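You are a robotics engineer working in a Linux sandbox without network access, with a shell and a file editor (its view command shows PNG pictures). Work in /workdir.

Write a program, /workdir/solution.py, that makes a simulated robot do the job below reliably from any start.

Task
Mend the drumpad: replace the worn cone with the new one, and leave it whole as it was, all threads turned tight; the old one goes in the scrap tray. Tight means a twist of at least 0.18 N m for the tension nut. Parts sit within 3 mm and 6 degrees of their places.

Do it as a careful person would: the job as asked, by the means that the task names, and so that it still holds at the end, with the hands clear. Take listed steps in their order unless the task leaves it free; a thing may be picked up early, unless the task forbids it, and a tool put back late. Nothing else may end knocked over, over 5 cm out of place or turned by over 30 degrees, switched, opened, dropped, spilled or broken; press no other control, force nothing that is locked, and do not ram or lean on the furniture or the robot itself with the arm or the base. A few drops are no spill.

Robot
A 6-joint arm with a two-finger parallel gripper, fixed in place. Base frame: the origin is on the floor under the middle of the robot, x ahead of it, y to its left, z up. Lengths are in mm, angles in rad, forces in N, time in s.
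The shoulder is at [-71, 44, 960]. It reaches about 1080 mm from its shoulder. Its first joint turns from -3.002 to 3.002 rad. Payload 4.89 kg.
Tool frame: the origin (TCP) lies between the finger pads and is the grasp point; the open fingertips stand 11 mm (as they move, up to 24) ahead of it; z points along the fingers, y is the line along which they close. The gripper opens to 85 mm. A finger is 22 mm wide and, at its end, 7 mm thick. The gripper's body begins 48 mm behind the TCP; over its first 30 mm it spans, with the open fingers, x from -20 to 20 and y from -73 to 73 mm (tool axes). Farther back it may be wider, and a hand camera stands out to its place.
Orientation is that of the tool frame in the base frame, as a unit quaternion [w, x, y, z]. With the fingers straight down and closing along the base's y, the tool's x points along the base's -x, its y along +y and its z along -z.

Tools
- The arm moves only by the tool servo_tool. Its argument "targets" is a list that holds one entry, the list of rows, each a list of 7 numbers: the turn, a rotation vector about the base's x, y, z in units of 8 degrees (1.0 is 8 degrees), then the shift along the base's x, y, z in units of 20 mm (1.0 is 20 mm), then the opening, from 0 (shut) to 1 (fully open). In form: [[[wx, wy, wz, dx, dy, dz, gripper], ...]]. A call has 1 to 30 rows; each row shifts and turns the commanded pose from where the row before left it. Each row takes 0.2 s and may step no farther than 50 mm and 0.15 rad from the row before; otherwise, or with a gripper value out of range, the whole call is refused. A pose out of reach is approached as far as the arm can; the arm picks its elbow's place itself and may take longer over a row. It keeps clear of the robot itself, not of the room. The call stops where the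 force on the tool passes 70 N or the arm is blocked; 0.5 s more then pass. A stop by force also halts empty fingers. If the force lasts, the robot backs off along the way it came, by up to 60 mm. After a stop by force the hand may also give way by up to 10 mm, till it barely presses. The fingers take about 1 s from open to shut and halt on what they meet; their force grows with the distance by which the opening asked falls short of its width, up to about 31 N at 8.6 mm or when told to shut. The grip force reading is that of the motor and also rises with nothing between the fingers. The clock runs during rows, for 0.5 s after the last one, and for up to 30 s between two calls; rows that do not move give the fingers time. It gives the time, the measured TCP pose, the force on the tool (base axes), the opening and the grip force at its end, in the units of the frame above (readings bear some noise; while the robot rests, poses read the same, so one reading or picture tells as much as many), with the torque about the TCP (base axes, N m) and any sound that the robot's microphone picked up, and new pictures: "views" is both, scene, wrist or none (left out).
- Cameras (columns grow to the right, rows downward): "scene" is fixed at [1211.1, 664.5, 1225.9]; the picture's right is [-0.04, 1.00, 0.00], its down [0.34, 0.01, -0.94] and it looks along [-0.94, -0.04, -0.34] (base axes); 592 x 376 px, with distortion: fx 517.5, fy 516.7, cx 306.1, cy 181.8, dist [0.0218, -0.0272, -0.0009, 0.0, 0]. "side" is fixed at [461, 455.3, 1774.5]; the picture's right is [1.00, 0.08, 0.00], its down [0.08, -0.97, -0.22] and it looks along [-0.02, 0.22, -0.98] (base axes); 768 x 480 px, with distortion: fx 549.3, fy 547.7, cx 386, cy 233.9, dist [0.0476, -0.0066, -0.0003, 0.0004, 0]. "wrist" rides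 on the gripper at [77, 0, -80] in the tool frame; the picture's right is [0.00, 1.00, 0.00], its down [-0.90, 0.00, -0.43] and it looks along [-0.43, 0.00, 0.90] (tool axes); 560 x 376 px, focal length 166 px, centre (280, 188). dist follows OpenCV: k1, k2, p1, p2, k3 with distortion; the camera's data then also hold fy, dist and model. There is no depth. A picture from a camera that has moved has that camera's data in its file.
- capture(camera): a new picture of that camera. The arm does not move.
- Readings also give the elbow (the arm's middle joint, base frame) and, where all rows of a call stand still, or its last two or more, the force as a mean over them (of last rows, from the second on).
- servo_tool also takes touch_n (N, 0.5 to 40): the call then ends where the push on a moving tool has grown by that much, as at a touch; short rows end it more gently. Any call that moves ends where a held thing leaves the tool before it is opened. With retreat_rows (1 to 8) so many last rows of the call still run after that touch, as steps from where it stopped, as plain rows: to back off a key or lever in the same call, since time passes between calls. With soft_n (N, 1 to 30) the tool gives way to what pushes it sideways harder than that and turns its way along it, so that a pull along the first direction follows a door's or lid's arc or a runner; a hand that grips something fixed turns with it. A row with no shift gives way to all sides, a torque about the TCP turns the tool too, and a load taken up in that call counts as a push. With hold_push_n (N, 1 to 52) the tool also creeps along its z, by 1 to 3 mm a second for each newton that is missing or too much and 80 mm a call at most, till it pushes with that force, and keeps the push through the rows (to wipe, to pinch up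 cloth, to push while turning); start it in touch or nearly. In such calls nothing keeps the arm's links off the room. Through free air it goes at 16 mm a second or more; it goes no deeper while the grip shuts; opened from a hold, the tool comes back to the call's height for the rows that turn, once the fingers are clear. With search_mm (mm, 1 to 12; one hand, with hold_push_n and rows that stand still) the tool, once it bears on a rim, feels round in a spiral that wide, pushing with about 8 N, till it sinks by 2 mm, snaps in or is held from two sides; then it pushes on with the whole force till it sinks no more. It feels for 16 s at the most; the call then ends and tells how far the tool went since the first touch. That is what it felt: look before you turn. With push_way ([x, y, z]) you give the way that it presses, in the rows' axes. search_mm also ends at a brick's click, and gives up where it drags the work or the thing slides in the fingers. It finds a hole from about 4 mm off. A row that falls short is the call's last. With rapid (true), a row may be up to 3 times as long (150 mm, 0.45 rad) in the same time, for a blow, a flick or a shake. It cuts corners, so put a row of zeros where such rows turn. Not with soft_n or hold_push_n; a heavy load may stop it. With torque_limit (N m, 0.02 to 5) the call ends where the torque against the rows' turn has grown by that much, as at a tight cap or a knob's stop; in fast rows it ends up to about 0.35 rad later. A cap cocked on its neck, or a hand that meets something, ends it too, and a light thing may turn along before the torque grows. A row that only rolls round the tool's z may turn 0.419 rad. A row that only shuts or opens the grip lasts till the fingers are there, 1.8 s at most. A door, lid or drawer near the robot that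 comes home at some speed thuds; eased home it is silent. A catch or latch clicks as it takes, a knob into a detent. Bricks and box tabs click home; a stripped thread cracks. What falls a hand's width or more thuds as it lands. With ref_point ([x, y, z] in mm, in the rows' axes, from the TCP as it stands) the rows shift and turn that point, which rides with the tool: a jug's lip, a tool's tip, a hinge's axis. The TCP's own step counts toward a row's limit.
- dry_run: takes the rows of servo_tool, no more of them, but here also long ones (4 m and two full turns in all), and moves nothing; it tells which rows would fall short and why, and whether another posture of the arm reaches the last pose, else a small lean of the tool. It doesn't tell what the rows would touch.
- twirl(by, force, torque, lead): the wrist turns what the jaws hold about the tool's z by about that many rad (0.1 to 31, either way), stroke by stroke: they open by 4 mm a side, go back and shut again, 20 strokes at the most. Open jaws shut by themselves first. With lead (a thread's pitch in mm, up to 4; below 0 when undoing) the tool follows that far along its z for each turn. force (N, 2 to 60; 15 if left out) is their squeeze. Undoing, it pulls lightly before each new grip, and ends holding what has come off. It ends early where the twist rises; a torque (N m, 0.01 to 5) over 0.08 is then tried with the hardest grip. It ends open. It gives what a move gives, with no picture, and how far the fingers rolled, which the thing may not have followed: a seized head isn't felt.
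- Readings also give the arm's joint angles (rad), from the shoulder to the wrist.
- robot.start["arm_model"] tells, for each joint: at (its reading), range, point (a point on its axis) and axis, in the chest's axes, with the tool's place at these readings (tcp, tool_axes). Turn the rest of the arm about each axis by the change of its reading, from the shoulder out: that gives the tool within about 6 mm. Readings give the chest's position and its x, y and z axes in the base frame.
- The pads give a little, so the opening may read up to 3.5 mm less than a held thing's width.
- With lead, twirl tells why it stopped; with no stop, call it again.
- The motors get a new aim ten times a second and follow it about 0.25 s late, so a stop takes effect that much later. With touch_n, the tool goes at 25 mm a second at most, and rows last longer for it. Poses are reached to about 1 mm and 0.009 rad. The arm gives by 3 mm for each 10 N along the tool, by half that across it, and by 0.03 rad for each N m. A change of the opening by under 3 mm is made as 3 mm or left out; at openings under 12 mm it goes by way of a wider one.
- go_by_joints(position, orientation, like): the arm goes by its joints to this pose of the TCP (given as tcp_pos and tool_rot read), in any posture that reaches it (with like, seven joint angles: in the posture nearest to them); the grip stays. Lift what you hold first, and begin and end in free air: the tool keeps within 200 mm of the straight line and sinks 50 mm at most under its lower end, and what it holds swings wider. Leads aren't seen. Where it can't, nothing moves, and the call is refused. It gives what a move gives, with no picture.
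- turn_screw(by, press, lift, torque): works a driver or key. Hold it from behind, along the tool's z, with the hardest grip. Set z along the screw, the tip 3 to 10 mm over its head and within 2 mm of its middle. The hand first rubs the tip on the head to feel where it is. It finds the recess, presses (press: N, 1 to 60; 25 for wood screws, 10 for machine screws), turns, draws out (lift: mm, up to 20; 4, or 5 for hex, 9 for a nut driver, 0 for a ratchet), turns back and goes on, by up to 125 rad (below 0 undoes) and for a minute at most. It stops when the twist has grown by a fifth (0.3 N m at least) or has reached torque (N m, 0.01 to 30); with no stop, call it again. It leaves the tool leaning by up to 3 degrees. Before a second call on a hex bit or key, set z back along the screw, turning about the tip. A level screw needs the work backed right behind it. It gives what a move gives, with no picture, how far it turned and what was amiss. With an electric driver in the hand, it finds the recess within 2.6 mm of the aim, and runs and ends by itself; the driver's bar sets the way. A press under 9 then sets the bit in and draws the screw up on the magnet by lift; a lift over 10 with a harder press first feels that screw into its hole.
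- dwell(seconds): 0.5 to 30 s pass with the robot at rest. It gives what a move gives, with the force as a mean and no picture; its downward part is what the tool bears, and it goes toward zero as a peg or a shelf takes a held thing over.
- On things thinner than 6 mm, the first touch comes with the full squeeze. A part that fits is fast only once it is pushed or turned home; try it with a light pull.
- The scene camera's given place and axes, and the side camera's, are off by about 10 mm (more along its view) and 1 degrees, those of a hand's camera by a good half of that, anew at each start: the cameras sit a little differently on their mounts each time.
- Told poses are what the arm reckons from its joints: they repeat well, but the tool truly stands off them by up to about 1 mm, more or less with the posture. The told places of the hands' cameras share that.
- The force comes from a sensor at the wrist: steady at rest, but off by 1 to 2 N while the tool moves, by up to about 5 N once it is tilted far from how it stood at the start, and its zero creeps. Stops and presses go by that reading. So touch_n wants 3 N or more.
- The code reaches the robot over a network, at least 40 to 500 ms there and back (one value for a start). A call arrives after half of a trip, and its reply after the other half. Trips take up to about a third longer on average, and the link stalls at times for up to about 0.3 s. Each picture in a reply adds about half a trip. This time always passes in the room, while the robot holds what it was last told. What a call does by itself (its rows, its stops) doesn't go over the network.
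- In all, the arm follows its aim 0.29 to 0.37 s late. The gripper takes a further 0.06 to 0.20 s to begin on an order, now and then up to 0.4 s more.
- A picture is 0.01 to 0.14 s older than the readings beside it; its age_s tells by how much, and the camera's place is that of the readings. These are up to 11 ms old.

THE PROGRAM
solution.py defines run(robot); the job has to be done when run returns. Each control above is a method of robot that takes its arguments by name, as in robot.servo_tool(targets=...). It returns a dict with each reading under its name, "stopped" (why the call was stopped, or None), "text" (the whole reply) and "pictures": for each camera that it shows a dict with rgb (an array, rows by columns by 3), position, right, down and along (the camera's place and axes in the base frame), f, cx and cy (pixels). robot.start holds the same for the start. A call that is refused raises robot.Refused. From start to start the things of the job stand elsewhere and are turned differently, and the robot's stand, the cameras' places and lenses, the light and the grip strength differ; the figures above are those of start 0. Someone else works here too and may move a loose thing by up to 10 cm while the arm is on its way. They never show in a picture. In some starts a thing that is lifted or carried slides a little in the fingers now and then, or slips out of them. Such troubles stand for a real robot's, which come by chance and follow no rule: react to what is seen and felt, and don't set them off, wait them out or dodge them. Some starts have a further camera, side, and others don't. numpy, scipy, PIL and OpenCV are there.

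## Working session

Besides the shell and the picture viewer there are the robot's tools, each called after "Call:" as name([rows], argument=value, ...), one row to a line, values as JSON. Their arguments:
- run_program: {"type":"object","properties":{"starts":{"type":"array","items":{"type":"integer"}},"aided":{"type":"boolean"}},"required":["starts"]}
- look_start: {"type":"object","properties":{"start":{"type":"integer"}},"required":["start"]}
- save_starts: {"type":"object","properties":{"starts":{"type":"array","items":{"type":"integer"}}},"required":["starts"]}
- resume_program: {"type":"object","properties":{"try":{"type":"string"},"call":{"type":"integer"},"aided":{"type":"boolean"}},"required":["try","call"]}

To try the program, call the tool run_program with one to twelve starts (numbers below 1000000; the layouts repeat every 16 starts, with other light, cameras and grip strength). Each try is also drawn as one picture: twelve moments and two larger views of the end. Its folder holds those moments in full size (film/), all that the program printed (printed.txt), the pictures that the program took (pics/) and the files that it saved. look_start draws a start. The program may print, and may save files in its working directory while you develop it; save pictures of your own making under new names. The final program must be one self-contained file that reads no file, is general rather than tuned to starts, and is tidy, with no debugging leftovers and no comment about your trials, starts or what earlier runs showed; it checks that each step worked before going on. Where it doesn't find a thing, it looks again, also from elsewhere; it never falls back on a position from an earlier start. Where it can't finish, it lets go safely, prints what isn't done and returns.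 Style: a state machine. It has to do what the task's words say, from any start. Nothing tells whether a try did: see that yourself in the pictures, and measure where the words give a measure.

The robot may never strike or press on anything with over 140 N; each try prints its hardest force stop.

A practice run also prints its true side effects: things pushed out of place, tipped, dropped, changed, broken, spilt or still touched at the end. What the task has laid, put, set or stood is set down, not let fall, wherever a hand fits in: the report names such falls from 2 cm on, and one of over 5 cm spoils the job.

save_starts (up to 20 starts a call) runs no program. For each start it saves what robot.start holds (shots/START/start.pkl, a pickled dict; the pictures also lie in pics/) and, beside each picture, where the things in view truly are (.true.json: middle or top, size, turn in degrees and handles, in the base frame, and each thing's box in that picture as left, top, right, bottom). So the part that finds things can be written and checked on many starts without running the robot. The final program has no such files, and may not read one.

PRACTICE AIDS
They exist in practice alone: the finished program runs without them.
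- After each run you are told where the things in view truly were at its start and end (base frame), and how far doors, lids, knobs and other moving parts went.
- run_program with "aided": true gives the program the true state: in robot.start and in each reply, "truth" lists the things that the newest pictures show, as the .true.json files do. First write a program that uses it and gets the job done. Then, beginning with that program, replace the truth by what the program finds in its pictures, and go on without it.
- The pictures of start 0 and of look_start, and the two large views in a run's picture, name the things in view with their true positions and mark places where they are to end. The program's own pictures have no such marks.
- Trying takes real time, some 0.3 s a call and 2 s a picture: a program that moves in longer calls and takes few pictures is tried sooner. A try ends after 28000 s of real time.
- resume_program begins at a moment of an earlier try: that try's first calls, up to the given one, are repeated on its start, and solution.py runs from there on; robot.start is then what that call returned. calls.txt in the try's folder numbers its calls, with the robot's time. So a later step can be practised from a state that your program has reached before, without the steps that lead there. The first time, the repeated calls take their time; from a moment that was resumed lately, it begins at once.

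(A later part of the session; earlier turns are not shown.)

```bash
cd /workdir && ls -la . src dev dev/src_v1 && wc -l src/*.py dev/src_v1/*.py && cat src/a_head.py src/b_*.py
```

```text
.:
total 104
drwxr-xr-x  9 agent agent  4096 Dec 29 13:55 .
drwxr-xr-x 22 root  root   4096 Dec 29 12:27 ..
drwxr-xr-x  3 agent agent  4096 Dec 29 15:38 dev
-rw-r--r--  1 agent agent   716 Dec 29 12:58 overview.py
drwxr-xr-x  2 agent agent  4096 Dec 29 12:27 pics
drwxr-xr-x 41 agent agent  4096 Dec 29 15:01 runs
drwxr-xr-x 50 agent agent  4096 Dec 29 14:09 shots
-rw-r--r--  1 agent agent 65528 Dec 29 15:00 solution.py
drwxr-xr-x  2 agent agent  4096 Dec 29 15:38 src
drwxr-xr-x  3 agent agent  4096 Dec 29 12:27 start0
drwxr-xr-x  2 agent agent  4096 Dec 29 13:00 v

dev:
total 116
drwxr-xr-x 3 agent agent 4096 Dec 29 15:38 .
drwxr-xr-x 9 agent agent 4096 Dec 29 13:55 ..
-rw-r--r-- 1 agent agent 1150 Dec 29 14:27 build.py
-rw-r--r-- 1 agent agent  800 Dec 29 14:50 calls.py
-rw-r--r-- 1 agent agent  940 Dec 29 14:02 collect.py
-rw-r--r-- 1 agent agent 1103 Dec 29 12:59 e1.py
-rw-r--r-- 1 agent agent 1532 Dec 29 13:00 e2.py
-rw-r--r-- 1 agent agent 1967 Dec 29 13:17 e3.py
-rw-r--r-- 1 agent agent 1421 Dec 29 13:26 e4.py
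-rw-r--r-- 1 agent agent 1488 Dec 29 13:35 e5.py
-rw-r--r-- 1 agent agent 3178 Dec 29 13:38 e6.py
-rw-r--r-- 1 agent agent 1552 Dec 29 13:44 e7.py
-rw-r--r-- 1 agent agent 2937 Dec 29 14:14 fits.pkl
-rw-r--r-- 1 agent agent 3555 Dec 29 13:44 lib.py
-rw-r--r-- 1 agent agent 2509 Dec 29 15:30 load.py
-rw-r--r-- 1 agent agent  799 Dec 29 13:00 mont.py
-rw-r--r-- 1 agent agent 2480 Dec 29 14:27 plan.py
drwxr-xr-x 2 agent agent 4096 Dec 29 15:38 src_v1
-rw-r--r-- 1 agent agent  582 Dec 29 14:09 t1.py
-rw-r--r-- 1 agent agent  983 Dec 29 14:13 t2.py
-rw-r--r-- 1 agent agent  387 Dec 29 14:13 t3.py
-rw-r--r-- 1 agent agent 2177 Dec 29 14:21 t4.py
-rw-r--r-- 1 agent agent 1499 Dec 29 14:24 t5.py
-rw-r--r-- 1 agent agent  447 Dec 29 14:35 t6.py
-rw-r--r-- 1 agent agent  560 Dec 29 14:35 t7.py
-rw-r--r-- 1 agent agent 1086 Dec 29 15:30 t8.py
-rw-r--r-- 1 agent agent 1437 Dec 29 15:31 t9.py
-rw-r--r-- 1 agent agent 1913 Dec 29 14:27 tail.py
-rw-r--r-- 1 agent agent 2565 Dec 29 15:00 x_evidence.py

dev/src_v1:
total 96
drwxr-xr-x 2 agent agent  4096 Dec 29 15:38 .
drwxr-xr-x 3 agent agent  4096 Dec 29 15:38 ..
-rw-r--r-- 1 agent agent  1479 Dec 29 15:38 a_head.py
-rw-r--r-- 1 agent agent  1475 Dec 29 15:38 b_geom.py
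-rw-r--r-- 1 agent agent  7879 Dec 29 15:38 c_arm.py
-rw-r--r-- 1 agent agent  5659 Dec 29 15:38 d_view.py
-rw-r--r-- 1 agent agent  8495 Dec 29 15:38 e_drum.py
-rw-r--r-- 1 agent agent  4838 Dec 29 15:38 f2_piece.py
-rw-r--r-- 1 agent agent  4861 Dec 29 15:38 f_things.py
-rw-r--r-- 1 agent agent  5884 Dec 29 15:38 g_bench.py
-rw-r--r-- 1 agent agent 25722 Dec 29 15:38 h_job.py

src:
total 92
drwxr-xr-x 2 agent agent  4096 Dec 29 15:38 .
drwxr-xr-x 9 agent agent  4096 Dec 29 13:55 ..
-rw-r--r-- 1 agent agent  1480 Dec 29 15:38 a_head.py
-rw-r--r-- 1 agent agent  1475 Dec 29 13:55 b_geom.py
-rw-r--r-- 1 agent agent  8659 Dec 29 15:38 c_arm.py
-rw-r--r-- 1 agent agent  5659 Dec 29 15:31 d_view.py
-rw-r--r-- 1 agent agent  8203 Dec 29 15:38 e_drum.py
-rw-r--r-- 1 agent agent  9513 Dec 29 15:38 f_things.py
-rw-r--r-- 1 agent agent  9083 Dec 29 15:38 g_bench.py
-rw-r--r-- 1 agent agent 16655 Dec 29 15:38 h_job.py
    39 src/a_head.py
    50 src/b_geom.py
   172 src/c_arm.py
   116 src/d_view.py
   161 src/e_drum.py
   201 src/f_things.py
   151 src/g_bench.py
   307 src/h_job.py
    37 dev/src_v1/a_head.py
    50 dev/src_v1/b_geom.py
   159 dev/src_v1/c_arm.py
   116 dev/src_v1/d_view.py
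   172 dev/src_v1/e_drum.py
    94 dev/src_v1/f2_piece.py
    92 dev/src_v1/f_things.py
   103 dev/src_v1/g_bench.py
   543 dev/src_v1/h_job.py
  2563 total
"""Mends a mesh drumpad: takes it apart, swaps the worn cone for the new one and builds it up again.

Lengths are in mm and angles in rad. Heights of the parts count from the table top, with the drum whole.
"""
from copy import copy
from functools import cached_property
from itertools import product

import cv2
import numpy as np
from scipy import ndimage
from scipy.optimize import least_squares
from scipy.spatial.distance import cdist
from scipy.spatial.transform import Rotation

UP = np.array([0.0, 0.0, 1.0])
TAU = 2 * np.pi
THIRDS = np.arange(3) * TAU / 3

CAMERA_PLACE = np.array([77.0, 0.0, -80.0])
CAMERA_AXES = np.array([[0.0, 1.0, 0.0], [-0.903, 0.0, -0.43], [-0.43, 0.0, 0.903]]).T

USUAL_TABLE = 740.0
SHELL_RADIUS, SHELL_TOP, SHELL_FLOOR, CUP_FLOOR, CUP_TOP = 76.0, 59.0, 3.0, 21.0, 31.0
HEAD_FOOT, MESH_HEIGHT, SPOT_RADIUS, RIM_RADIUS, RIM_TOP = 52.0, 59.6, 13.0, 81.3, 69.0
HOOP_TOP, HOOP_RADIUS, EAR_TOP, EAR_RADIUS, HOLE_RADIUS = 76.0, 87.0, 60.0, 9.4, 3.7
STUD_CIRCLE, STUD_TOP, THREAD_LENGTH, PITCH = 100.0, 76.0, 6.0, 1.0
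NUT_RADIUS, NUT_LENGTH, NUT_TOP = 12.8, 35.0, 95.0
TRAY_HALF, TRAY_TOP, TRAY_FLOOR = 50.0, 30.0, 4.0
LEAFLET_LEAN, LEAFLET_TOP = 0.505, 270.0

CARRY_HEIGHT, TRAVEL_HEIGHT, SEARCH_HEIGHT, SAFE_HEIGHT = 80.0, 150.0, 240.0, 340.0
TURNING_HEIGHT, TURNING_OPENING = 104.0, 40.0
PINCH_HEIGHT, PINCH_RADIUS, PINCH_OPENING = 85.5, 81.7, 30.0
TIGHT = 0.27
FAINT_EDGE = 0.022
MOST_TROUBLES = 16

NUTS = ("first nut", "second nut", "third nut")

# ---------------------------------------------------------------- geometry

def wrap(angle, period=TAU):
    return (angle + period / 2) % period - period / 2


def unit(angle):
    """The level unit vector (or vectors) of a bearing."""
    return np.stack([np.cos(angle), np.sin(angle)], -1)


def bearing(vector):
    return np.arctan2(vector[..., 1], vector[..., 0])


def length(vector):
    return np.linalg.norm(vector, axis=-1)


def at(xy, z):
    """Points in space from level places and heights."""
    xy = np.asarray(xy, float)[..., :2]
    return np.concatenate([xy, np.broadcast_to(z, xy.shape[:-1])[..., None]], -1)


def turn(vector):
    return Rotation.from_rotvec(vector).as_matrix()


def turn_between(start, end):
    return Rotation.from_matrix(end @ start.T).as_rotvec()


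def attitude(heading, tilt=(0.0, 0.0, 0.0)):
    """Tool axes with the fingers down and the camera toward a heading, then tilted by a rotation vector."""
    return turn(tilt) @ turn(UP * heading) @ np.diag([1.0, -1.0, -1.0])


def leaning(heading, lean):
    """Tool axes with the fingers leaning away from the camera's side, their pads still upright."""
    return attitude(heading, at(unit(heading + np.pi / 2), 0.0) * lean)


def split(axes):
    """The heading and the tilt of tool axes."""
    normal = np.cross(-UP, axes[:, 2])
    tilt = normal * np.arctan2(length(normal), -axes[2, 2]) / max(length(normal), 1e-9)
    return bearing((turn(-tilt) @ axes)[:, 0]), tilt
```

```bash
cd /workdir && cat src/c_arm.py src/d_view.py
```

```text
# ---------------------------------------------------------------- the arm

class Trouble(Exception):
    """A step did not work."""


class Arm:
    """Moves the tool to absolute poses and keeps track of the pose that the robot aims at."""

    WRIST_LIMIT, STAND_RADIUS = 2.95, 470.0

    def __init__(self, robot):
        self.robot = robot
        self.read(robot.start)
        self.aim, self.aim_axes = self.place.copy(), self.axes.copy()
        self.opening = min(self.width, 85.0)
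        model = robot.start["arm_model"]
        joints = np.array(model["point"]) + robot.start["chest position"]
        across = np.array(model["axis"][1])
        self.base, self.shoulder_z = joints[0, :2], joints[1, 2]
        self.span = length(np.cross(joints[3] - joints[1], across)) + length(np.cross(joints[4] - joints[3], across))
        self.side_step = abs((joints[5] - joints[0]) @ across)
        self.wrist_step = abs((joints[6] - joints[5]) @ model["axis"][5])
        self.hand_length = abs((np.array(model["tcp"]) - model["point"][5]) @ model["axis"][6])

    def read(self, reply):
        w, x, y, z = reply["tool_rot"]
        self.reply = reply
        self.place = np.array(reply["tcp_pos"], float)
        self.axes = Rotation.from_quat([x, y, z, w]).as_matrix()
        self.twist = float(np.array(reply["wrist_torque"]) @ -UP)
        self.width = reply["width"]
        self.squeeze = reply["finger_force"]
        self.wrist = reply["joint angles"][-1]
        self.stopped = reply["stopped"]

    def holds(self):
        return self.width > 3 and self.squeeze > 2

    def wrist_frame(self, place, axes):
        """The middle of the wrist at a pose, the bearing of the arm's plane and the axis of the last joint but one."""
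        wrist = place - self.hand_length * axes[:, 2]
        offset = wrist[:2] - self.base
        swing = bearing(offset) - np.arcsin(self.side_step / max(length(offset), self.side_step + 1.0))
        slope = np.arctan2(axes[:2, 2] @ unit(swing), -axes[2, 2])
        return wrist, swing, at(np.cos(slope) * unit(swing), np.sin(slope))

    def housings(self, place, axes):
        """The middles of the wrist's three housings, the one at the forearm last."""
        wrist, swing, outward = self.wrist_frame(place, axes)
        inner = wrist - self.wrist_step * outward
        return np.array([wrist, inner, inner - self.side_step * at(unit(swing + np.pi / 2), 0.0)])

    def reach_left(self, place, axes):
        return self.span - length(self.housings(place, axes)[2] - at(self.base, self.shoulder_z))

    def wrist_for(self, place, axes):
        inward = -self.wrist_frame(place, axes)[2]
        return np.arctan2(-inward @ axes[:, 1], inward @ axes[:, 0])

    def reaches(self, place, axes, rise):
        """Whether the arm can come down to a pose from some way above it."""
        off_stand = length(self.wrist_frame(place, axes)[0][:2] - self.base) > self.STAND_RADIUS
        return (off_stand and abs(self.wrist_for(place, axes)) < self.WRIST_LIMIT
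                and min(self.reach_left(place, axes), self.reach_left(place + UP * rise, axes)) > 4.5)

    def homeward(self, xy):
        """The heading at which the last joint stands in the middle of its range."""
        return self.wrist_frame(at(xy, 0.0), attitude(0.0))[1] + np.pi

    def heading_for(self, xy, wrist):
        return self.homeward(xy) - wrist

    def within_reach(self, place, axes, spare=6.0):
        """A place, drawn toward the base as far as the arm needs."""
        place = np.array(place, float)
        for _ in range(60):
            if self.reach_left(place, axes) >= spare:
                break
            place[:2] += 4.0 * unit(bearing(self.base - place[:2]))
        return place

    def row(self, shift=(0.0, 0.0, 0.0), spin=(0.0, 0.0, 0.0)):
        return [*(np.asarray(spin) / np.radians(8.0)), *(np.asarray(shift) / 20.0), self.opening / 85.0]

    def send(self, rows, **options):
        """Runs rows and says whether all of them ran."""
        for first in range(0, len(rows), 30):
            part = np.array(rows[first:first + 30], float)
            self.read(self.robot.servo_tool(targets=[part.tolist()], **options))
            for row in part:
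                self.aim = self.aim + row[3:6] * 20.0
                self.aim_axes = turn(row[:3] * np.radians(8.0)) @ self.aim_axes
            astray = length(self.place - self.aim) > 12 or length(turn_between(self.axes, self.aim_axes)) > 0.1
            if self.stopped or astray or "out of reach" in self.reply["text"]:
                self.aim, self.aim_axes = self.place.copy(), self.axes.copy()
                return False
        return True

    def rows_through(self, poses):
        rows, place, axes = [], self.aim, self.aim_axes
        for next_place, next_axes in poses:
            rows.append(self.row(next_place - place, turn_between(axes, next_axes)))
            place, axes = next_place, next_axes
        return rows

    def line(self, start, goal, step, pivot=(0.0, 0.0, 0.0)):
        """Poses that take a point of the tool along a straight line, turning the way that the last joint allows."""
        (heading, tilt), (goal_heading, goal_tilt) = split(start[1]), split(goal[1])
        about = wrap(self.homeward(goal[0]) - self.homeward(start[0])) - (self.wrist_for(*goal) - self.wrist_for(*start))
        sweep = about + wrap(goal_heading - heading - about)
        first, last = start[0] + start[1] @ pivot, goal[0] + goal[1] @ pivot
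        way = length(last - first) + abs(sweep) * length(np.asarray(pivot))
        count = int(np.ceil(max(way / step, (abs(sweep) + length(goal_tilt - tilt)) / 0.14, 1) - 1e-6))
        parts = np.arange(1, count + 1) / count
        turned = [attitude(heading + sweep * part, tilt + (goal_tilt - tilt) * part) for part in parts]
        return [(first + (last - first) * part - axes @ pivot, axes) for part, axes in zip(parts, turned)]

    def trust_reading(self):
        """Pulls the aim toward the measured pose; right only while the tool touches nothing."""
        miss, twist = self.place - self.aim, turn_between(self.aim_axes, self.axes)
        self.aim = self.aim + miss * np.where(np.abs(miss) > 1.2, 0.9, 0.4)
        self.aim_axes = turn(twist * np.where(np.abs(twist) > 0.012, 0.9, 0.3)) @ self.aim_axes

    def follow(self, poses):
        """A move through free air."""
        if not self.send(self.rows_through(poses)):
            raise Trouble("a move ended early: %s" % (self.stopped or "out of reach"))
        self.trust_reading()

    def move(self, place, axes=None, step=35.0):
        goal = np.asarray(place, float), self.aim_axes if axes is None else axes
        self.follow(self.line((self.aim, self.aim_axes), goal, step))

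    def settle(self, place, axes, tolerance=0.5):
        """A move that is repeated until the measured pose agrees."""
        for _ in range(4):
            if length((self.place - place) * (1, 1, 0.4)) < tolerance and length(turn_between(self.axes, axes)) < 0.01:
                return
            self.move(place, axes)

    def swing(self, place, axes):
        """A move along an arc round the base, which keeps the arm off the robot's stand."""
        poses = self.line((self.aim, self.aim_axes), (place, axes), 30.0)
        start, goal = self.aim[:2] - self.base, place[:2] - self.base
        parts = np.arange(1, len(poses) + 1) / len(poses)
        radii = length(start) + (length(goal) - length(start)) * parts
        arc = self.base + radii[:, None] * unit(bearing(start) + wrap(bearing(goal) - bearing(start)) * parts)
        self.follow([(at(xy, pose[0][2]), pose[1]) for xy, pose in zip(arc, poses)])

    def feel(self, z, force=4.0, step=1.5):
        """A slow move straight up or down; says whether it ended at a touch."""
        count = int(np.ceil(max(abs(z - self.aim[2]) / step, 1)))
        return not self.send([self.row(UP * (z - self.aim[2]) / count)] * count, touch_n=force)

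    def roll(self, angle, rise=0.0, pace=0.41, first=(), **options):
        """Turns the hand about the upright through the TCP, clockwise from above, after some first rows."""
        pace = pace if length(split(self.aim_axes)[1]) < 0.03 else min(pace, 0.145)
        count = int(np.ceil(max(abs(angle) / pace, 1)))
        return self.send([*first] + [self.row(UP * rise / count, -UP * angle / count)] * count, **options)

    def grip_row(self, opening):
        self.opening = opening
        return self.row()

    def grip(self, opening):
        self.send([self.grip_row(opening)])

    def rest(self):
        """Stands still for a steady reading."""
        self.send([self.row()] * 2)


# ---------------------------------------------------------------- pictures

def fingertips(width):
    """How far the fingertips stand ahead of the TCP."""
    return 23.5 - 12.5 * (width / 85.0) ** 2.2


class View:
    """A picture with its camera. A mount is a correction of the camera: a shift and a turn in its own axes."""

    def __init__(self, picture, mount=None, width=None):
        self.rgb = np.ascontiguousarray(picture["rgb"], np.float32)
        self.light = np.log(self.rgb.mean(2) + 12.0)
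        self.told_place = np.array(picture["position"], float)
        self.told_axes = np.array([picture[name] for name in ("right", "down", "along")], float).T
        self.focal = np.array([picture["f"], picture.get("fy", picture["f"])])
        self.middle = np.array([picture["cx"], picture["cy"]])
        self.dist = picture.get("dist", np.zeros(5))
        self.remount(np.zeros(6) if mount is None else mount)
        self.clear = np.ones(self.light.shape, np.float32)
        if width is not None:
            self.hide_fingers(width)

    def remount(self, mount):
        self.place = self.told_place + self.told_axes @ mount[:3]
        self.axes = self.told_axes @ turn(mount[3:])

    def within(self, origin, axes):
        """The same view in the frame of a thing."""
        other = copy(self)
        other.place, other.axes = (self.place - origin) @ axes, axes.T @ self.axes
        return other

    def hide_fingers(self, width):
        """Marks the part of a wrist picture that the gripper covers."""
        half, tip = width / 2, fingertips(width)
        for side in (-1, 1):
            self.hide([(x, side * y, z) for x in (-12, 12) for y in (half - 1.5, half + 9) for z in (tip + 1, tip - 40)])
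            self.hide([(x, side * y, z) for x in (-12, 20)
                       for y, z in ((half + 1, tip - 38), (half + 25, tip - 44), (half / 4 + 70, -95), (6, -95))])
        self.hide([(x, y, z) for x in (-12, 36) for y in (-40, 40) for z in (-57, -85)])

    def hide(self, tool_points):
        local = (np.array(tool_points, float) - CAMERA_PLACE) @ CAMERA_AXES
        self.clear[self.cover(self.told_place + local @ self.told_axes.T)] = 0.0

    def cover(self, points):
        """The pixels that a convex thing covers."""
        mask = np.zeros(self.light.shape, np.uint8)
        return cv2.fillConvexPoly(mask, cv2.convexHull(np.round(self.pixels(points)).astype(np.int32)), 1) > 0

    def pixels(self, points):
        local = (points - self.place) @ self.axes
        depth = np.maximum(local[..., 2], 1.0)
        x, y = np.clip(local[..., 0] / depth, -2, 2), np.clip(local[..., 1] / depth, -2, 2)
        k1, k2, p1, p2, k3 = self.dist
        r2 = np.minimum(x * x + y * y, 1.0)
        gain = 1 + r2 * (k1 + r2 * (k2 + r2 * k3))
        bent = np.stack([x * gain + 2 * p1 * x * y + p2 * (r2 + 2 * x * x),
                         y * gain + 2 * p2 * x * y + p1 * (r2 + 2 * y * y)], -1)
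        return bent * self.focal + self.middle - 0.5

    def on_level(self, pixels, z):
        """Where the rays of wrist camera pixels meet a level plane."""
        rays = at((pixels + 0.5 - self.middle) / self.focal, 1.0) @ self.axes.T
        return self.place + rays * ((z - self.place[2]) / np.minimum(rays[..., 2], -1e-3))[..., None]

    def sample(self, image, points):
        """An image's values at points in space."""
        pixels = self.pixels(points).astype(np.float32).reshape(-1, points.shape[-2], 2)
        values = cv2.remap(image, pixels, None, cv2.INTER_LINEAR, borderMode=cv2.BORDER_CONSTANT, borderValue=0)
        return values.reshape(points.shape[:-1] + image.shape[2:])

    def sees(self, points):
        return self.sample(self.clear, points) > 0.99

    @cached_property
    def edges(self):
        """The edges as a field of vectors at twice their normals' angle, about 1 long on any clear edge."""
        colour = cv2.GaussianBlur(np.log(self.rgb + 25.0), (0, 0), 0.7)
        down, right = np.gradient(colour, axis=(0, 1))
        field = np.dstack([(right ** 2 - down ** 2).mean(2), (2 * right * down).mean(2)])
        scale = cv2.dilate(length(field), np.ones((5, 5))) + FAINT_EDGE ** 2
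        return (field * (cv2.erode(self.clear, np.ones((3, 3))) / scale)[..., None]).astype(np.float32)


def grid(centre, half, step):
    """Level places on a square grid, rows along y and columns along x."""
    ticks = np.arange(-round(half / step), round(half / step) + 1) * step
    return np.stack(np.meshgrid(ticks, ticks), -1) + np.asarray(centre)[:2]


def shifted(image, offset):
    """An image of a grid, read at an offset in cells."""
    matrix = np.array([[1, 0, -offset[0]], [0, 1, -offset[1]]], np.float32)
    return cv2.warpAffine(image, matrix, image.shape[1::-1], borderValue=np.nan)


def peak(score, places):
    index = np.unravel_index(np.argmax(score), score.shape)
    return places[index], float(score[index])


def ring_score(view, places, z):
    """How much each place of a grid looks like the middle of a dark hoop round a light mesh."""
    step = places[0, 1, 0] - places[0, 0, 0]
    light = np.where(view.sees(at(places, z)), view.sample(view.light, at(places, z)), np.nan).astype(np.float32)
    inside = cv2.GaussianBlur(light, (3, 3), 0)
    contrasts = []
    for way in unit(np.arange(20) * TAU / 20) / step:
        ring = np.fmin(shifted(light, way * (HOOP_RADIUS - 4)), shifted(light, way * (HOOP_RADIUS - 1)))
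        contrasts.append(np.minimum(shifted(inside, way * 62), shifted(inside, way * 32)) - ring)
    contrasts = np.sort(np.nan_to_num(np.minimum(contrasts, 0.9)), axis=0)
    return np.maximum(contrasts[1:10].mean(0), 0.0)
```

```bash
cd /workdir && cat src/e_drum.py src/f_things.py src/g_bench.py
```

```text
def circle(centre, radius, angles):
    return at(centre[:2] + np.asarray(radius)[..., None] * unit(angles), centre[2])


def all_round(count):
    return np.arange(count) * TAU / count


def outline(view, ring, span):
    """Pixels on a ring's outline, within a span of where it is expected, with their weights.

    A ring is a level circle: centre, radius, kind and side. The kind is "lighter" or "darker" (on the outside),
    "either", or "line" for a thin dark stroke. The side is 1 for the part toward the camera, -1 for the rest, 0 for all.
    """
    centre, radius, kind, side = ring
    angles = all_round(144 if radius > 40 else 48)
    pixel = max((centre - view.place) @ view.axes[:, 2], 30.0) / view.focal[0]
    reach = int(3 * span / pixel) + 9
    points = circle(centre, radius + np.arange(-reach, reach + 1)[None, :] * pixel / 3, angles[:, None])
    light = ndimage.gaussian_filter1d(view.sample(view.light, points), 0.7, axis=0, mode="wrap")
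    order = 2 if kind == "line" else 1
    strength = ndimage.gaussian_filter1d(light, 2.4, axis=1, order=order)[:, 8:-8] * 3 ** order
    strength = {"darker": -strength, "either": np.abs(strength)}.get(kind, strength)
    rays, best = np.arange(len(angles)), 1 + np.argmax(strength[:, 1:-1], axis=1)
    before, top, after = (strength[rays, best + k] for k in (-1, 0, 1))
    good = (top > 0.012) & (top > before) & (top > after) & view.sees(points).all(1)
    good &= side * (unit(angles) @ (view.place - centre)[:2] - radius) >= 0
    part = (before - after) / (2 * np.minimum(before + after - 2 * top, -1e-9))
    found = points[rays, best + 8] + part[:, None] * (points[rays, best + 9] - points[rays, best + 8])
    return view.pixels(found[good]), np.sqrt(np.minimum(top[good] / 0.06, 1.0) / len(angles))


def misfit(view, ring, pixels):
    """How far outline pixels lie off a ring, in pixels, with strays toned down."""
    centre, radius = ring[:2]
    points = view.on_level(pixels, centre[2])
    off = (length(points[:, :2] - centre[:2]) - radius) * view.focal[0] / ((points - view.place) @ view.axes[:, 2])
    return off / (1 + (off / 0.5) ** 2) ** 0.25


def circle_score(view, places, z, radius, kind):
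    """How clearly a circle's outline shows round each place of a grid."""
    step = places[0, 1, 0] - places[0, 0, 0]
    pixel = ((at(places.mean((0, 1)), z) - view.place) @ view.axes[:, 2]) / view.focal[0]
    light = np.where(view.sees(at(places, z)), view.sample(view.light, at(places, z)), np.nan).astype(np.float32)
    gap = max(1.2 * pixel, step)
    strengths = []
    for way in unit(all_round(24)) / step:
        inner, outer = shifted(light, way * (radius - gap)), shifted(light, way * (radius + gap))
        strengths.append(np.minimum(inner, outer) - shifted(light, way * radius) if kind == "line" else np.abs(outer - inner))
    return np.nan_to_num(np.clip(strengths, -0.1, 0.25)).mean(0)


def find_spot(view, near, z, half):
    """The middle of a head whose mesh is at z, by the hoop and then by the small circle, and how clear the hoop is."""
    places = grid(near, half + 100, 2.0)
    rough, score = peak(ring_score(view, places, z + 13) * (length(places - near[:2]) < half), places)
    places = grid(rough, 30, 0.5)
    return peak(circle_score(view, places, z, SPOT_RADIUS, "line") * (length(places - rough) < 12), places)[0], score


class RingFit:
    """Fits values to the outlines of rings in some views. Subclasses give the rings and the views for the values."""

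    def __init__(self, views, guess, spread):
        self.views, self.guess, self.spread = views, np.array(guess, float), np.array(spread, float)
        self.values, self.marks = self.guess.copy(), []

    def seen_from(self, values):
        return self.views

    def refine(self, spans, count=None):
        for span in spans:
            self.solve([(v, r, *outline(view, ring, span)) for v, view in enumerate(self.seen_from(self.values))
                        for r, ring in enumerate(self.rings(self.values)[:count])])
        return self

    def misfits(self, values):
        views, rings = self.seen_from(values), self.rings(values)
        return [misfit(views[v], rings[r], pixels) for v, r, pixels, _ in self.marks]

    def solve(self, marks):
        def residuals(change):
            values = self.guess + change * self.spread
            return np.concatenate([off * mark[3] for off, mark in zip(self.misfits(values), marks)] + [change * 0.1])

        self.marks = marks
        self.values = self.guess + least_squares(residuals, (self.values - self.guess) / self.spread).x * self.spread

    def support(self, *rings):
        """The share of some rings' outline that shows where the fit puts it, as a mean over the views."""
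        return sum(np.sum(mark[3][np.abs(off) < 0.55] ** 2)
                   for off, mark in zip(self.misfits(self.values), self.marks) if mark[1] in rings) / len(self.views)


def head_rings(origin):
    """The rings of the hoop and the head, over the point of the table under the drum's middle."""
    return [(origin + UP * MESH_HEIGHT, SPOT_RADIUS, "line", 0),
            (origin + UP * HOOP_TOP, HOOP_RADIUS, "lighter", -1), (origin + UP * RIM_TOP, RIM_RADIUS, "darker", -1)]


def best_third(score, places, centre, angles):
    """The bearing at which three places on the circle of studs score best together."""
    cells = (centre + STUD_CIRCLE * unit(angles[:, None] + THIRDS) - places[0, 0]) / (places[0, 1, 0] - places[0, 0, 0])
    return angles[np.argmax(ndimage.map_coordinates(score, cells.T[::-1], order=1).sum(0))]


class DrumFit(RingFit):
    """The wrist camera's mount (6 values), the foot of the drum (3) and the bearing of a nut, from several sides."""

    def __init__(self, views, foot):
        super().__init__(views, [0] * 6 + [*foot, 0], [6, 6, 6, 0.012, 0.012, 0.012, 30, 30, 30, 0.1])
        spots = [head_rings(at(find_spot(view, foot, foot[2] + MESH_HEIGHT, 40)[0], foot[2]))[0] for view in views]
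        self.solve([(v, 0, *outline(view, spot, 2.0)) for v, (view, spot) in enumerate(zip(views, spots))])
        self.refine((3.0, 2.0), 3)
        places = grid(self.values[6:8], 125, 0.7)
        score = sum(circle_score(view, places, self.values[8] + NUT_TOP, NUT_RADIUS, "either") for view in views)
        self.guess[9] = self.values[9] = best_third(score, places, self.values[6:8], all_round(720)[:240])
        self.refine((2.5, 1.5, 1.2))

    def seen_from(self, values):
        for view in self.views:
            view.remount(values[:6])
        return self.views

    def rings(self, values):
        tops = circle(values[6:9] + UP * NUT_TOP, STUD_CIRCLE, values[9] + THIRDS)
        return head_rings(values[6:9]) + [(top, NUT_RADIUS, "either", 0) for top in tops]

    def set_table(self, z):
        """Takes a felt height of the table; the pictures alone can't tell it from the camera's height."""
        self.guess[8] = self.values[8] = z
        self.spread[8] = 0.003
        self.solve(self.marks)
        self.refine((1.5,))


class HeadFit(RingFit):
    """The pose of the hoop with the head in it: the middle of the mesh (3 values), the tilt (2) and an ear's bearing."""

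    def frame(self, values=None):
        values = self.values if values is None else values
        return values[:3], turn(at(values[3:5], 0.0)) @ turn(UP * values[5])

    def seen_from(self, values):
        return [view.within(*self.frame(values)) for view in self.views]

    def rings(self, values):
        origin = -UP * MESH_HEIGHT
        ears = circle(origin + UP * EAR_TOP, STUD_CIRCLE, THIRDS)
        return (head_rings(origin) + [(origin + UP * HOOP_TOP, RIM_RADIUS + 0.7, "darker", 1)]
                + [(ear, radius, "either", -1) for ear in ears for radius in (HOLE_RADIUS, EAR_RADIUS)])

    def find_ears(self, span):
        places = grid((0, 0), 118, 0.5)
        score = sum(circle_score(view, places, EAR_TOP - MESH_HEIGHT, radius, "either")
                    for view in self.seen_from(self.values) for radius in (HOLE_RADIUS, EAR_RADIUS))
        self.guess[5] = self.values[5] = self.values[5] + best_third(score, places, 0.0, np.arange(-span, span, 0.004))
        return self.refine((1.5, 1.2))


# ---------------------------------------------------------------- the things

def posts(xy, radius, top):
    """Upright cylinders that stand for a thing when poses are planned: x, y, radius and the z of the top."""
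    xy = np.reshape(xy, (-1, 2))
    return np.column_stack([xy, np.broadcast_to(radius, len(xy)), np.broadcast_to(top, len(xy))])


def strokes_of(curves):
    return np.vstack([np.stack([curve[:-1], curve[1:]], 1) for curve in curves])


def closed_ring(radius, height):
    return at(radius * unit(np.linspace(0, TAU, int(min(2.5 * radius, 70)) + 4)), height)


class Thing:
    """A rigid thing at a pose. Subclasses give its contour as short strokes and points on its outside, in its own axes."""

    colour = None

    def __init__(self, name, middle=(0.0, 0.0, 0.0), way=0.0):
        self.name, self.middle, self.axes = name, np.array(middle, float), turn(UP * way)

    def posed(self, middle, axes):
        other = copy(self)
        other.middle, other.axes = middle, axes
        return other

    @property
    def tilt(self):
        return np.arccos(np.clip(self.axes[2, 2], -1, 1))

    @property
    def way(self):
        """The bearing of the x axis; a thing that is not upright leans that way."""
        return bearing(self.axes[:, 1]) - np.pi / 2

    def points(self):
        return self.middle + self.outside() @ self.axes.T

    def match(self, views, shifts=np.zeros((1, 3))):
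        """How well the contour lies on edges, with the thing shifted by each of some vectors."""
        score, total = np.zeros(len(shifts)), 0.0
        for view in views:
            strokes = self.middle + self.contour((view.place - self.middle) @ self.axes) @ self.axes.T
            ends = view.pixels(strokes[view.sees(strokes).all(1)]).astype(np.float32)
            if len(ends):
                steps = ends[:, 1] - ends[:, 0]
                moves = (view.pixels(self.middle + shifts) - view.pixels(self.middle)).astype(np.float32)
                edges = cv2.remap(view.edges, ends.mean(1) + moves[:, None], None, cv2.INTER_LINEAR)
                score -= np.tensordot(edges, unit(2 * bearing(steps)) * length(steps)[:, None], 2)
                total += length(steps).sum()
        return score / np.sqrt((total + 30) * 100 * len(views))

    def adjusted(self, views, half, step, turns=(0.0,)):
        """The best match nearby, shifted on the level and turned, with its score."""
        shifts = at(grid((0, 0), half, step).reshape(-1, 2), 0.0)
        turned = [turn(UP * change) @ self.axes for change in turns]
        scores = np.array([self.posed(self.middle, axes).match(views, shifts) for axes in turned])
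        row, column = np.unravel_index(np.argmax(scores), scores.shape)
        return self.posed(self.middle + shifts[column], turned[row]), float(scores[row, column])


class Tray(Thing):
    colour, CLEAR = "red", 0.3

    @staticmethod
    def rim(half):
        ways = unit(np.linspace(0, TAU, 73))
        return at(half * ways / np.sum(ways ** 12, 1)[:, None] ** (1 / 12), TRAY_TOP)

    def contour(self, eye):
        return strokes_of([self.rim(TRAY_HALF), self.rim(TRAY_HALF - 3)])

    def outside(self):
        return self.rim(TRAY_HALF - 2)

    def posts(self):
        return posts(self.points()[:, :2], 4, self.middle[2] + TRAY_TOP)

    def contains(self, point):
        return np.abs((point - self.middle) @ self.axes)[:2].max() < TRAY_HALF - 6

    def recognised(self, views, place, half):
        tray = self.posed(place, np.eye(3)).adjusted(views, half, 2.0, all_round(96)[:24])[0]
        return tray.adjusted(views, 3, 0.5, np.arange(-3, 4) * 0.02)


class Piece(Thing):
    """A small turned part that rests at one of some tilts.

    Its profile gives radius and height from the foot up. A hold gives, for one of those tilts, a height on the
    piece's axis, the place of that point between the pads, the width there and the leans of the hand, the best first.
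    """

    def __init__(self, name, colour=None):
        super().__init__(name)
        self.colour = colour
        self.radii, self.heights = np.array(self.PROFILE).T
        self.half = self.heights[-1] / 2

    def resting(self, place, tilt=0.0, way=0.0):
        lowest = np.min((self.heights - self.half) * np.cos(tilt) - self.radii * np.sin(tilt))
        return self.posed(place - UP * lowest, turn(UP * way) @ turn([0.0, tilt, 0.0]))

    def resting_tilt(self):
        return min(self.HOLDS, key=lambda tilt: abs(tilt - self.tilt))

    def lies(self):
        return 0 < self.resting_tilt() < np.pi

    def point(self, height):
        return self.middle + self.axes[:, 2] * (height - self.half)

    def outside(self):
        return np.vstack([at(radius * unit(all_round(12)), height - self.half) for radius, height in self.PROFILE])

    def posts(self):
        middles = np.array([self.point(height) for height in self.heights])
        return posts(middles[:, :2], self.radii + 1, middles[:, 2] + self.radii * np.sin(self.tilt))

    def contour(self, eye):
        eye = eye + UP * self.half
        curves = [closed_ring(*rim) for rim in self.RIMS]
        for (r0, h0), (r1, h1) in zip(self.PROFILE, self.PROFILE[1:]):
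            cosine = (r0 + (r1 - r0) / max(h1 - h0, 1e-6) * (eye[2] - h0)) / max(length(eye[:2]), 1e-6)
            for side in (-1, 1) if abs(cosine) < 1 and h1 > h0 else ():
                way = unit(bearing(eye) + side * np.arccos(cosine))
                curves.append(np.linspace(at(r0 * way, h0), at(r1 * way, h1), int((h1 - h0) / 2.5) + 2))
        strokes = strokes_of(curves)
        middles = strokes.mean(1, keepdims=True)
        rays = middles + (eye - middles) / length(eye - middles)[..., None] * np.arange(1.5, 44, 1.5)[:, None]
        hidden = length(rays[..., :2]) < np.interp(rays[..., 2], self.heights, self.radii, 0, 0) - 0.6
        return strokes[~hidden.any(1)] - UP * self.half

    def fitted(self, views, half):
        turns = np.arange(-3, 4) if self.lies() else np.zeros(1)
        return self.adjusted(views, half, 1.0, turns * 0.1)[0].adjusted(views, 1.5, 0.25, turns * 0.03)

    def recognised(self, views, place, half):
        """The resting pose near a place that matches best, with its score."""
        poses = [self.resting(place, tilt) for tilt in self.HOLDS]
        rough = [pose.adjusted(views, half, 1.5, all_round(24 if pose.lies() else 1))[0] for pose in poses]
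        return max((piece.fitted(views, 3) for piece in rough), key=lambda found: found[1])


class Nut(Piece):
    PROFILE = ((7.1, 0.0), (7.1, 24.0), (NUT_RADIUS, 24.0), (NUT_RADIUS, NUT_LENGTH))
    RIMS = ((3.0, 0.0), PROFILE[0], *PROFILE[2:])
    HOLDS = {0.0: (38.0, (0.0, 0.0, 0.0), 25.6, (0.0, 0.14, 0.28, -0.14, -0.28, 0.4, -0.4)),
             1.33: (29.5, (-3.0, 0.0, 15.0), 25.6, (-0.84, -0.72, -0.95, -0.62, -0.3, 0.0, 0.3)),
             np.pi: (7.5, (-5.0, 0.0, 17.7), 14.2, (0.7, 0.62, 0.3, 0.0, -0.3))}
    LET_GO_TILTS, OPENING, SQUEEZE, CLEAR, FAINT = (0.0, 0.1, 1.55), 46.0, 0.0, 0.17, 0.12


class Cone(Piece):
    PROFILE = RIMS = ((17.5, 0.0), (17.5, 17.0), (5.0, 36.0))
    HOLDS = {0.0: (12.0, (0.0, 0.0, 16.0), 29.0, (0.0, 0.12, 0.22, 0.35, -0.22, 0.5, -0.35, -0.5)),
             np.pi / 2: (10.0, (-3.0, 0.0, 11.5), 29.0, (-0.84, -0.72, -0.6, -0.3, 0.0, 0.3)),
             2.15: (10.0, (-3.0, 0.0, 11.5), 29.0, (-0.95, -0.6, -0.3, 0.0, 0.3))}
    LET_GO_TILTS, OPENING, SQUEEZE, CLEAR, FAINT = (0.0, 0.3, 0.55, np.pi / 2), 50.0, 28.0, 0.25, 0.2


class Head(Thing):
    """The mesh head with the hoop on it. Its middle is that of the mesh, and its x axis points at an ear."""

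    CLEAR = 0.6

    def contour(self, eye):
        return strokes_of([closed_ring(SPOT_RADIUS, 0.0), closed_ring(HOOP_RADIUS, HOOP_TOP - MESH_HEIGHT),
                           closed_ring(RIM_RADIUS, RIM_TOP - MESH_HEIGHT)])

    def outside(self):
        return np.vstack([closed_ring(HOOP_RADIUS, HEAD_FOOT - MESH_HEIGHT), closed_ring(45.0, 0.0)[::4],
                          at((STUD_CIRCLE + EAR_RADIUS) * unit(THIRDS), EAR_TOP - MESH_HEIGHT - 4)])

    def posts(self):
        rim = self.middle + closed_ring(PINCH_RADIUS, HOOP_TOP - MESH_HEIGHT) @ self.axes.T
        ears = self.middle + at(STUD_CIRCLE * unit(THIRDS), 0.0) @ self.axes.T
        return np.vstack([posts(rim[:, :2], 6, rim[:, 2]), posts(ears[:, :2], 10, ears[:, 2]), posts(self.middle[:2], 78, self.middle[2])])

    def fitted(self, views, spread, ear_span):
        """The pose that fits the outlines best, and how much of the small circle shows there."""
        ear, tilt = split(self.axes @ np.diag([1.0, -1.0, -1.0]))
        fit = HeadFit(views, [*self.middle, *tilt[:2], ear], spread).refine((4, 2.5, 1.5), 4).find_ears(ear_span)
        self.supports = [fit.support(k) for k in range(10)]
        return self.posed(*fit.frame()), fit.support(0)

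    def recognised(self, views, place, half):
        z = place[2] + MESH_HEIGHT - HEAD_FOOT
        middle = max((find_spot(view, place, z, half) for view in views), key=lambda found: found[1])[0]
        return self.posed(at(middle, z), turn(UP * self.way)).fitted(views, [4, 4, 3, 0.03, 0.03, 0.1], TAU / 6)

    def pinch_pose(self, pinch):
        """The pose of the hand that holds hoop and head beside an ear, with the camera over that ear."""
        third, side = pinch
        way = THIRDS[third] - side * np.pi / 6
        return self.middle + self.axes @ at(PINCH_RADIUS * unit(way), PINCH_HEIGHT - MESH_HEIGHT), self.axes @ attitude(way + side * np.pi / 2)


# ---------------------------------------------------------------- the bench

def find_leaflet(views, centre, table, bearings):
    """The stud behind which the leaflet leans, the distance of its foot and its slant, by where the views agree."""
    across, heights = np.meshgrid(np.arange(-160, 161, 4.0), np.arange(24, 170, 4.0))

    def agreement(plane):
        back, foot, slant = plane
        depth = foot + slant * across + LEAFLET_LEAN * heights
        points = at(centre + across[..., None] * unit(back - np.pi / 2) + depth[..., None] * unit(back), table + heights)
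        details = []
        for view in views:
            light = view.sample(view.light, points)
            detail = cv2.GaussianBlur(light, (0, 0), 1.0) - cv2.GaussianBlur(light, (0, 0), 3.0)
            details.append(np.clip(detail, -0.1, 0.1) * cv2.erode(view.sees(points).astype(np.uint8), np.ones((7, 7))))
        return np.mean(np.sum(details, 0) ** 2 - np.sum(np.square(details), 0))

    back, foot, slant = max(product(bearings, np.arange(112, 260, 7.0), (-0.06, 0.0, 0.06)), key=agreement)
    return max(product([back], foot + np.arange(-6, 7, 2.0), slant + np.arange(-3, 4) * 0.02), key=agreement)


def find_edge(views, centre, table, way):
    """How far the table top goes on from the drum in one direction, as far as the views show."""
    along, outward = np.meshgrid(np.arange(-280, 281, 4.0), np.arange(130, 380, 2.0))
    points = at(centre + outward[..., None] * unit(way) + along[..., None] * unit(way + np.pi / 2), table)
    steps = []
    for view in views:
        colour, seen = cv2.GaussianBlur(np.log(view.sample(view.rgb, points) + 12), (1, 3), 0), view.sees(points)
        steps.append(np.where(seen[4:] & seen[:-4], length(colour[4:] - colour[:-4]), np.nan))
    strength = np.ma.median(np.ma.masked_invalid(np.hstack(steps)), axis=1).filled(0.0)
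    return outward[2 + np.argmax(strength), 0] if strength.max() > max(0.1, 3 * np.median(strength)) else outward[-1, 0]


def hand_points(opening):
    """Points on the outside of the fingers, their links, the gripper's body and the camera, in the tool frame."""
    half, tip = opening / 2, fingertips(opening)
    sections = [(tip, 11, half + 7), (tip - 16, 11, half + 9), (tip - 30, 12, half + 12), (tip - 39, 19, half + 24),
                (tip - 54, 20, half / 2 + 47), (-48, 20, 73), (-70, 20, 73)]
    fingers = [(x * thick, side * (half + (wide - half) * part), z) for z, thick, wide in sections
               for x in (-1, 0, 1) for side in (-1, 1) for part in (0, 0.5, 1)]
    ring = unit(all_round(12))
    return np.vstack([fingers, at(40 * ring, -62.0), at(48 * ring, -130.0), at(55 * ring, -190.0),
                      at(CAMERA_PLACE[:2] + 16 * ring, -66.0), at(CAMERA_PLACE[:2] + 30 * ring, -86.0)])


class Bench:
    """The table, the drum's shell, the leaflet that leans behind it and the things whose places are known."""

    def __init__(self, fit, views):
        self.centre, self.table = fit.values[6:8].copy(), fit.values[8]
        self.back, self.foot, self.slant = find_leaflet(views, self.centre, self.table, fit.values[9] + THIRDS)
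        self.left, self.front, self.right = (find_edge(views, self.centre, self.table, self.back + k * np.pi / 2) for k in (1, 2, 3))
        ring = circle(self.point(self.centre), np.array([[140.0], [160.0], [180.0]]), all_round(60))
        tints = [(np.log(view.sample(view.rgb, ring) + 12) - view.sample(view.light, ring)[..., None])[view.sees(ring)] for view in views]
        self.cast = np.median(np.vstack(tints), axis=0)
        self.build()

    def build(self):
        centre, table, ways = self.centre, self.table, unit(self.back + THIRDS)
        self.frame = np.array([unit(self.back - np.pi / 2), unit(self.back)]).T
        self.studs = dict(zip(NUTS, centre + STUD_CIRCLE * ways))
        self.whole_head = Head("head", self.point(centre, MESH_HEIGHT), self.back)
        self.things = {}
        self.posts = {"cup": posts(centre, 21, table + CUP_TOP), "shell": np.vstack([
            posts(centre + 73 * unit(all_round(60)), 4, table + SHELL_TOP),
            posts([self.beside(x, -100) for x in (-18, 0, 18)], 16, table + 8),
            posts([self.beside(x, 0) for x in range(-60, 61, 12)], 12, table + CUP_FLOOR - 3),
            posts(centre + 86 * ways, 13, table + 46), posts(centre + STUD_CIRCLE * ways, 9, table + HEAD_FOOT),
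            posts(centre + STUD_CIRCLE * ways, 4, table + STUD_TOP)])}

    def put(self, thing):
        self.things[thing.name], self.posts[thing.name] = thing, thing.posts()

    def remove(self, name):
        self.posts.pop(name, None)
        return self.things.pop(name, None)

    def point(self, xy, height=0.0):
        return at(xy, self.table + height)

    def beside(self, right, back):
        return self.centre + self.frame @ (right, back)

    def before_leaflet(self, points, height=0.0):
        x, y = np.moveaxis((points[..., :2] - self.centre) @ self.frame, -1, 0)
        return self.foot + self.slant * x + LEAFLET_LEAN * height - y

    def inset(self, points):
        """How far places lie inside the table's edges."""
        x, y = np.moveaxis((points[..., :2] - self.centre) @ self.frame, -1, 0)
        return np.minimum(np.minimum(self.left + x, self.right - x), self.front + y)

    def gaps(self, points, skip=()):
        """How far each point in space is from the nearest thing."""
        others = np.vstack([posts(self.centre, 0, 0)] + [these for name, these in self.posts.items() if name not in skip])
        heights = points[:, 2] - self.table
        apart = cdist(points[:, :2], others[:, :2]) - others[:, 2]
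        leaflet = np.maximum(0.89 * self.before_leaflet(points, heights), heights - LEAFLET_TOP)
        return np.minimum(np.maximum(apart, points[:, 2:] - others[:, 3]).min(1), leaflet)

    def floor(self, xy):
        """The point of whatever bears a small thing at a level place."""
        head, tray = self.things.get("head"), self.things.get("tray")
        if head and length(xy[:2] - head.middle[:2]) < RIM_RADIUS:
            return at(xy, head.middle[2])
        if length(xy[:2] - self.centre) < SHELL_RADIUS:
            return self.point(xy, CUP_FLOOR if length(xy[:2] - self.centre) < 16 else SHELL_FLOOR)
        return self.point(xy, TRAY_FLOOR if tray and tray.contains(self.point(xy)) else 0.0)

    def spots(self, radius, inset, skip=()):
        """Places on the table with the gap that a round thing would have to all else there."""
        places = grid(self.centre, 330, 10.0).reshape(-1, 2)
        gaps = np.minimum(self.gaps(self.point(places), skip), length(places - self.centre) - SHELL_RADIUS) - radius
        free = (gaps > 4) & (self.inset(places) > inset)
        if "tray" in self.things:
            free &= length(places - self.things["tray"].middle[:2]) > TRAY_HALF
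        return places[free], gaps[free]

    def bare(self, view):
        """The pixels that show the table top, but for things whose places aren't known."""
        points = view.on_level(np.moveaxis(np.indices(view.light.shape)[::-1], 0, -1), self.table)
        mask = (self.inset(points) > 7) & (self.before_leaflet(points) > 6) & (length(points[..., :2] - self.centre) > SHELL_RADIUS)
        for x, y, radius, top in np.vstack(list(self.posts.values())):
            mask &= ~view.cover(np.vstack([circle(at((x, y), z), radius + 4, all_round(8)) for z in (self.table, top + 2)]))
        if "tray" in self.things:
            mask &= ~view.cover(self.things["tray"].points())
        return mask

    def tinted(self, view, colour):
        red, green, blue = np.moveaxis(np.log(view.rgb + 12) - self.cast, 2, 0)
        return {"blue": (blue - red > 0.3) & (blue - green > 0.1),
                "red": (red - green > 0.35) & (red - 2 * green + blue > 0.25),
                "ochre": (green - blue > 0.25) & (2 * green > red + blue)}[colour]

    def leads(self, thing, views):
        """Places near which a thing may be, each with how far round it to look."""
        places = grid(self.centre, 400, 2.0)
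        points = self.point(places, 18.0)
        if isinstance(thing, Head):
            signs = sum(ring_score(view, places, self.table + HOOP_TOP - HEAD_FOOT) for view in views)
        else:
            marks = [self.tinted(view, thing.colour) if thing.colour else length(view.edges) * self.bare(view) for view in views]
            signs = sum(view.sample(mark.astype(np.float32) * view.clear, points) for view, mark in zip(views, marks))
        signs = ndimage.gaussian_filter(signs * (self.inset(places) > 0) * (self.before_leaflet(places) > 0), 14 if isinstance(thing, Tray) else 4)
        peaks = (signs == ndimage.maximum_filter(signs, 15)) & (signs > 0.15 * signs.max())
        found = [(self.floor(xy) if isinstance(thing, Piece) else self.point(xy), 20) for xy in places[peaks][np.argsort(-signs[peaks])][:6]]
        if isinstance(thing, Nut):
            found += [(self.floor(self.things[name].middle), half) for name, half in (("head", 66), ("tray", 36)) if name in self.things]
        return found
```

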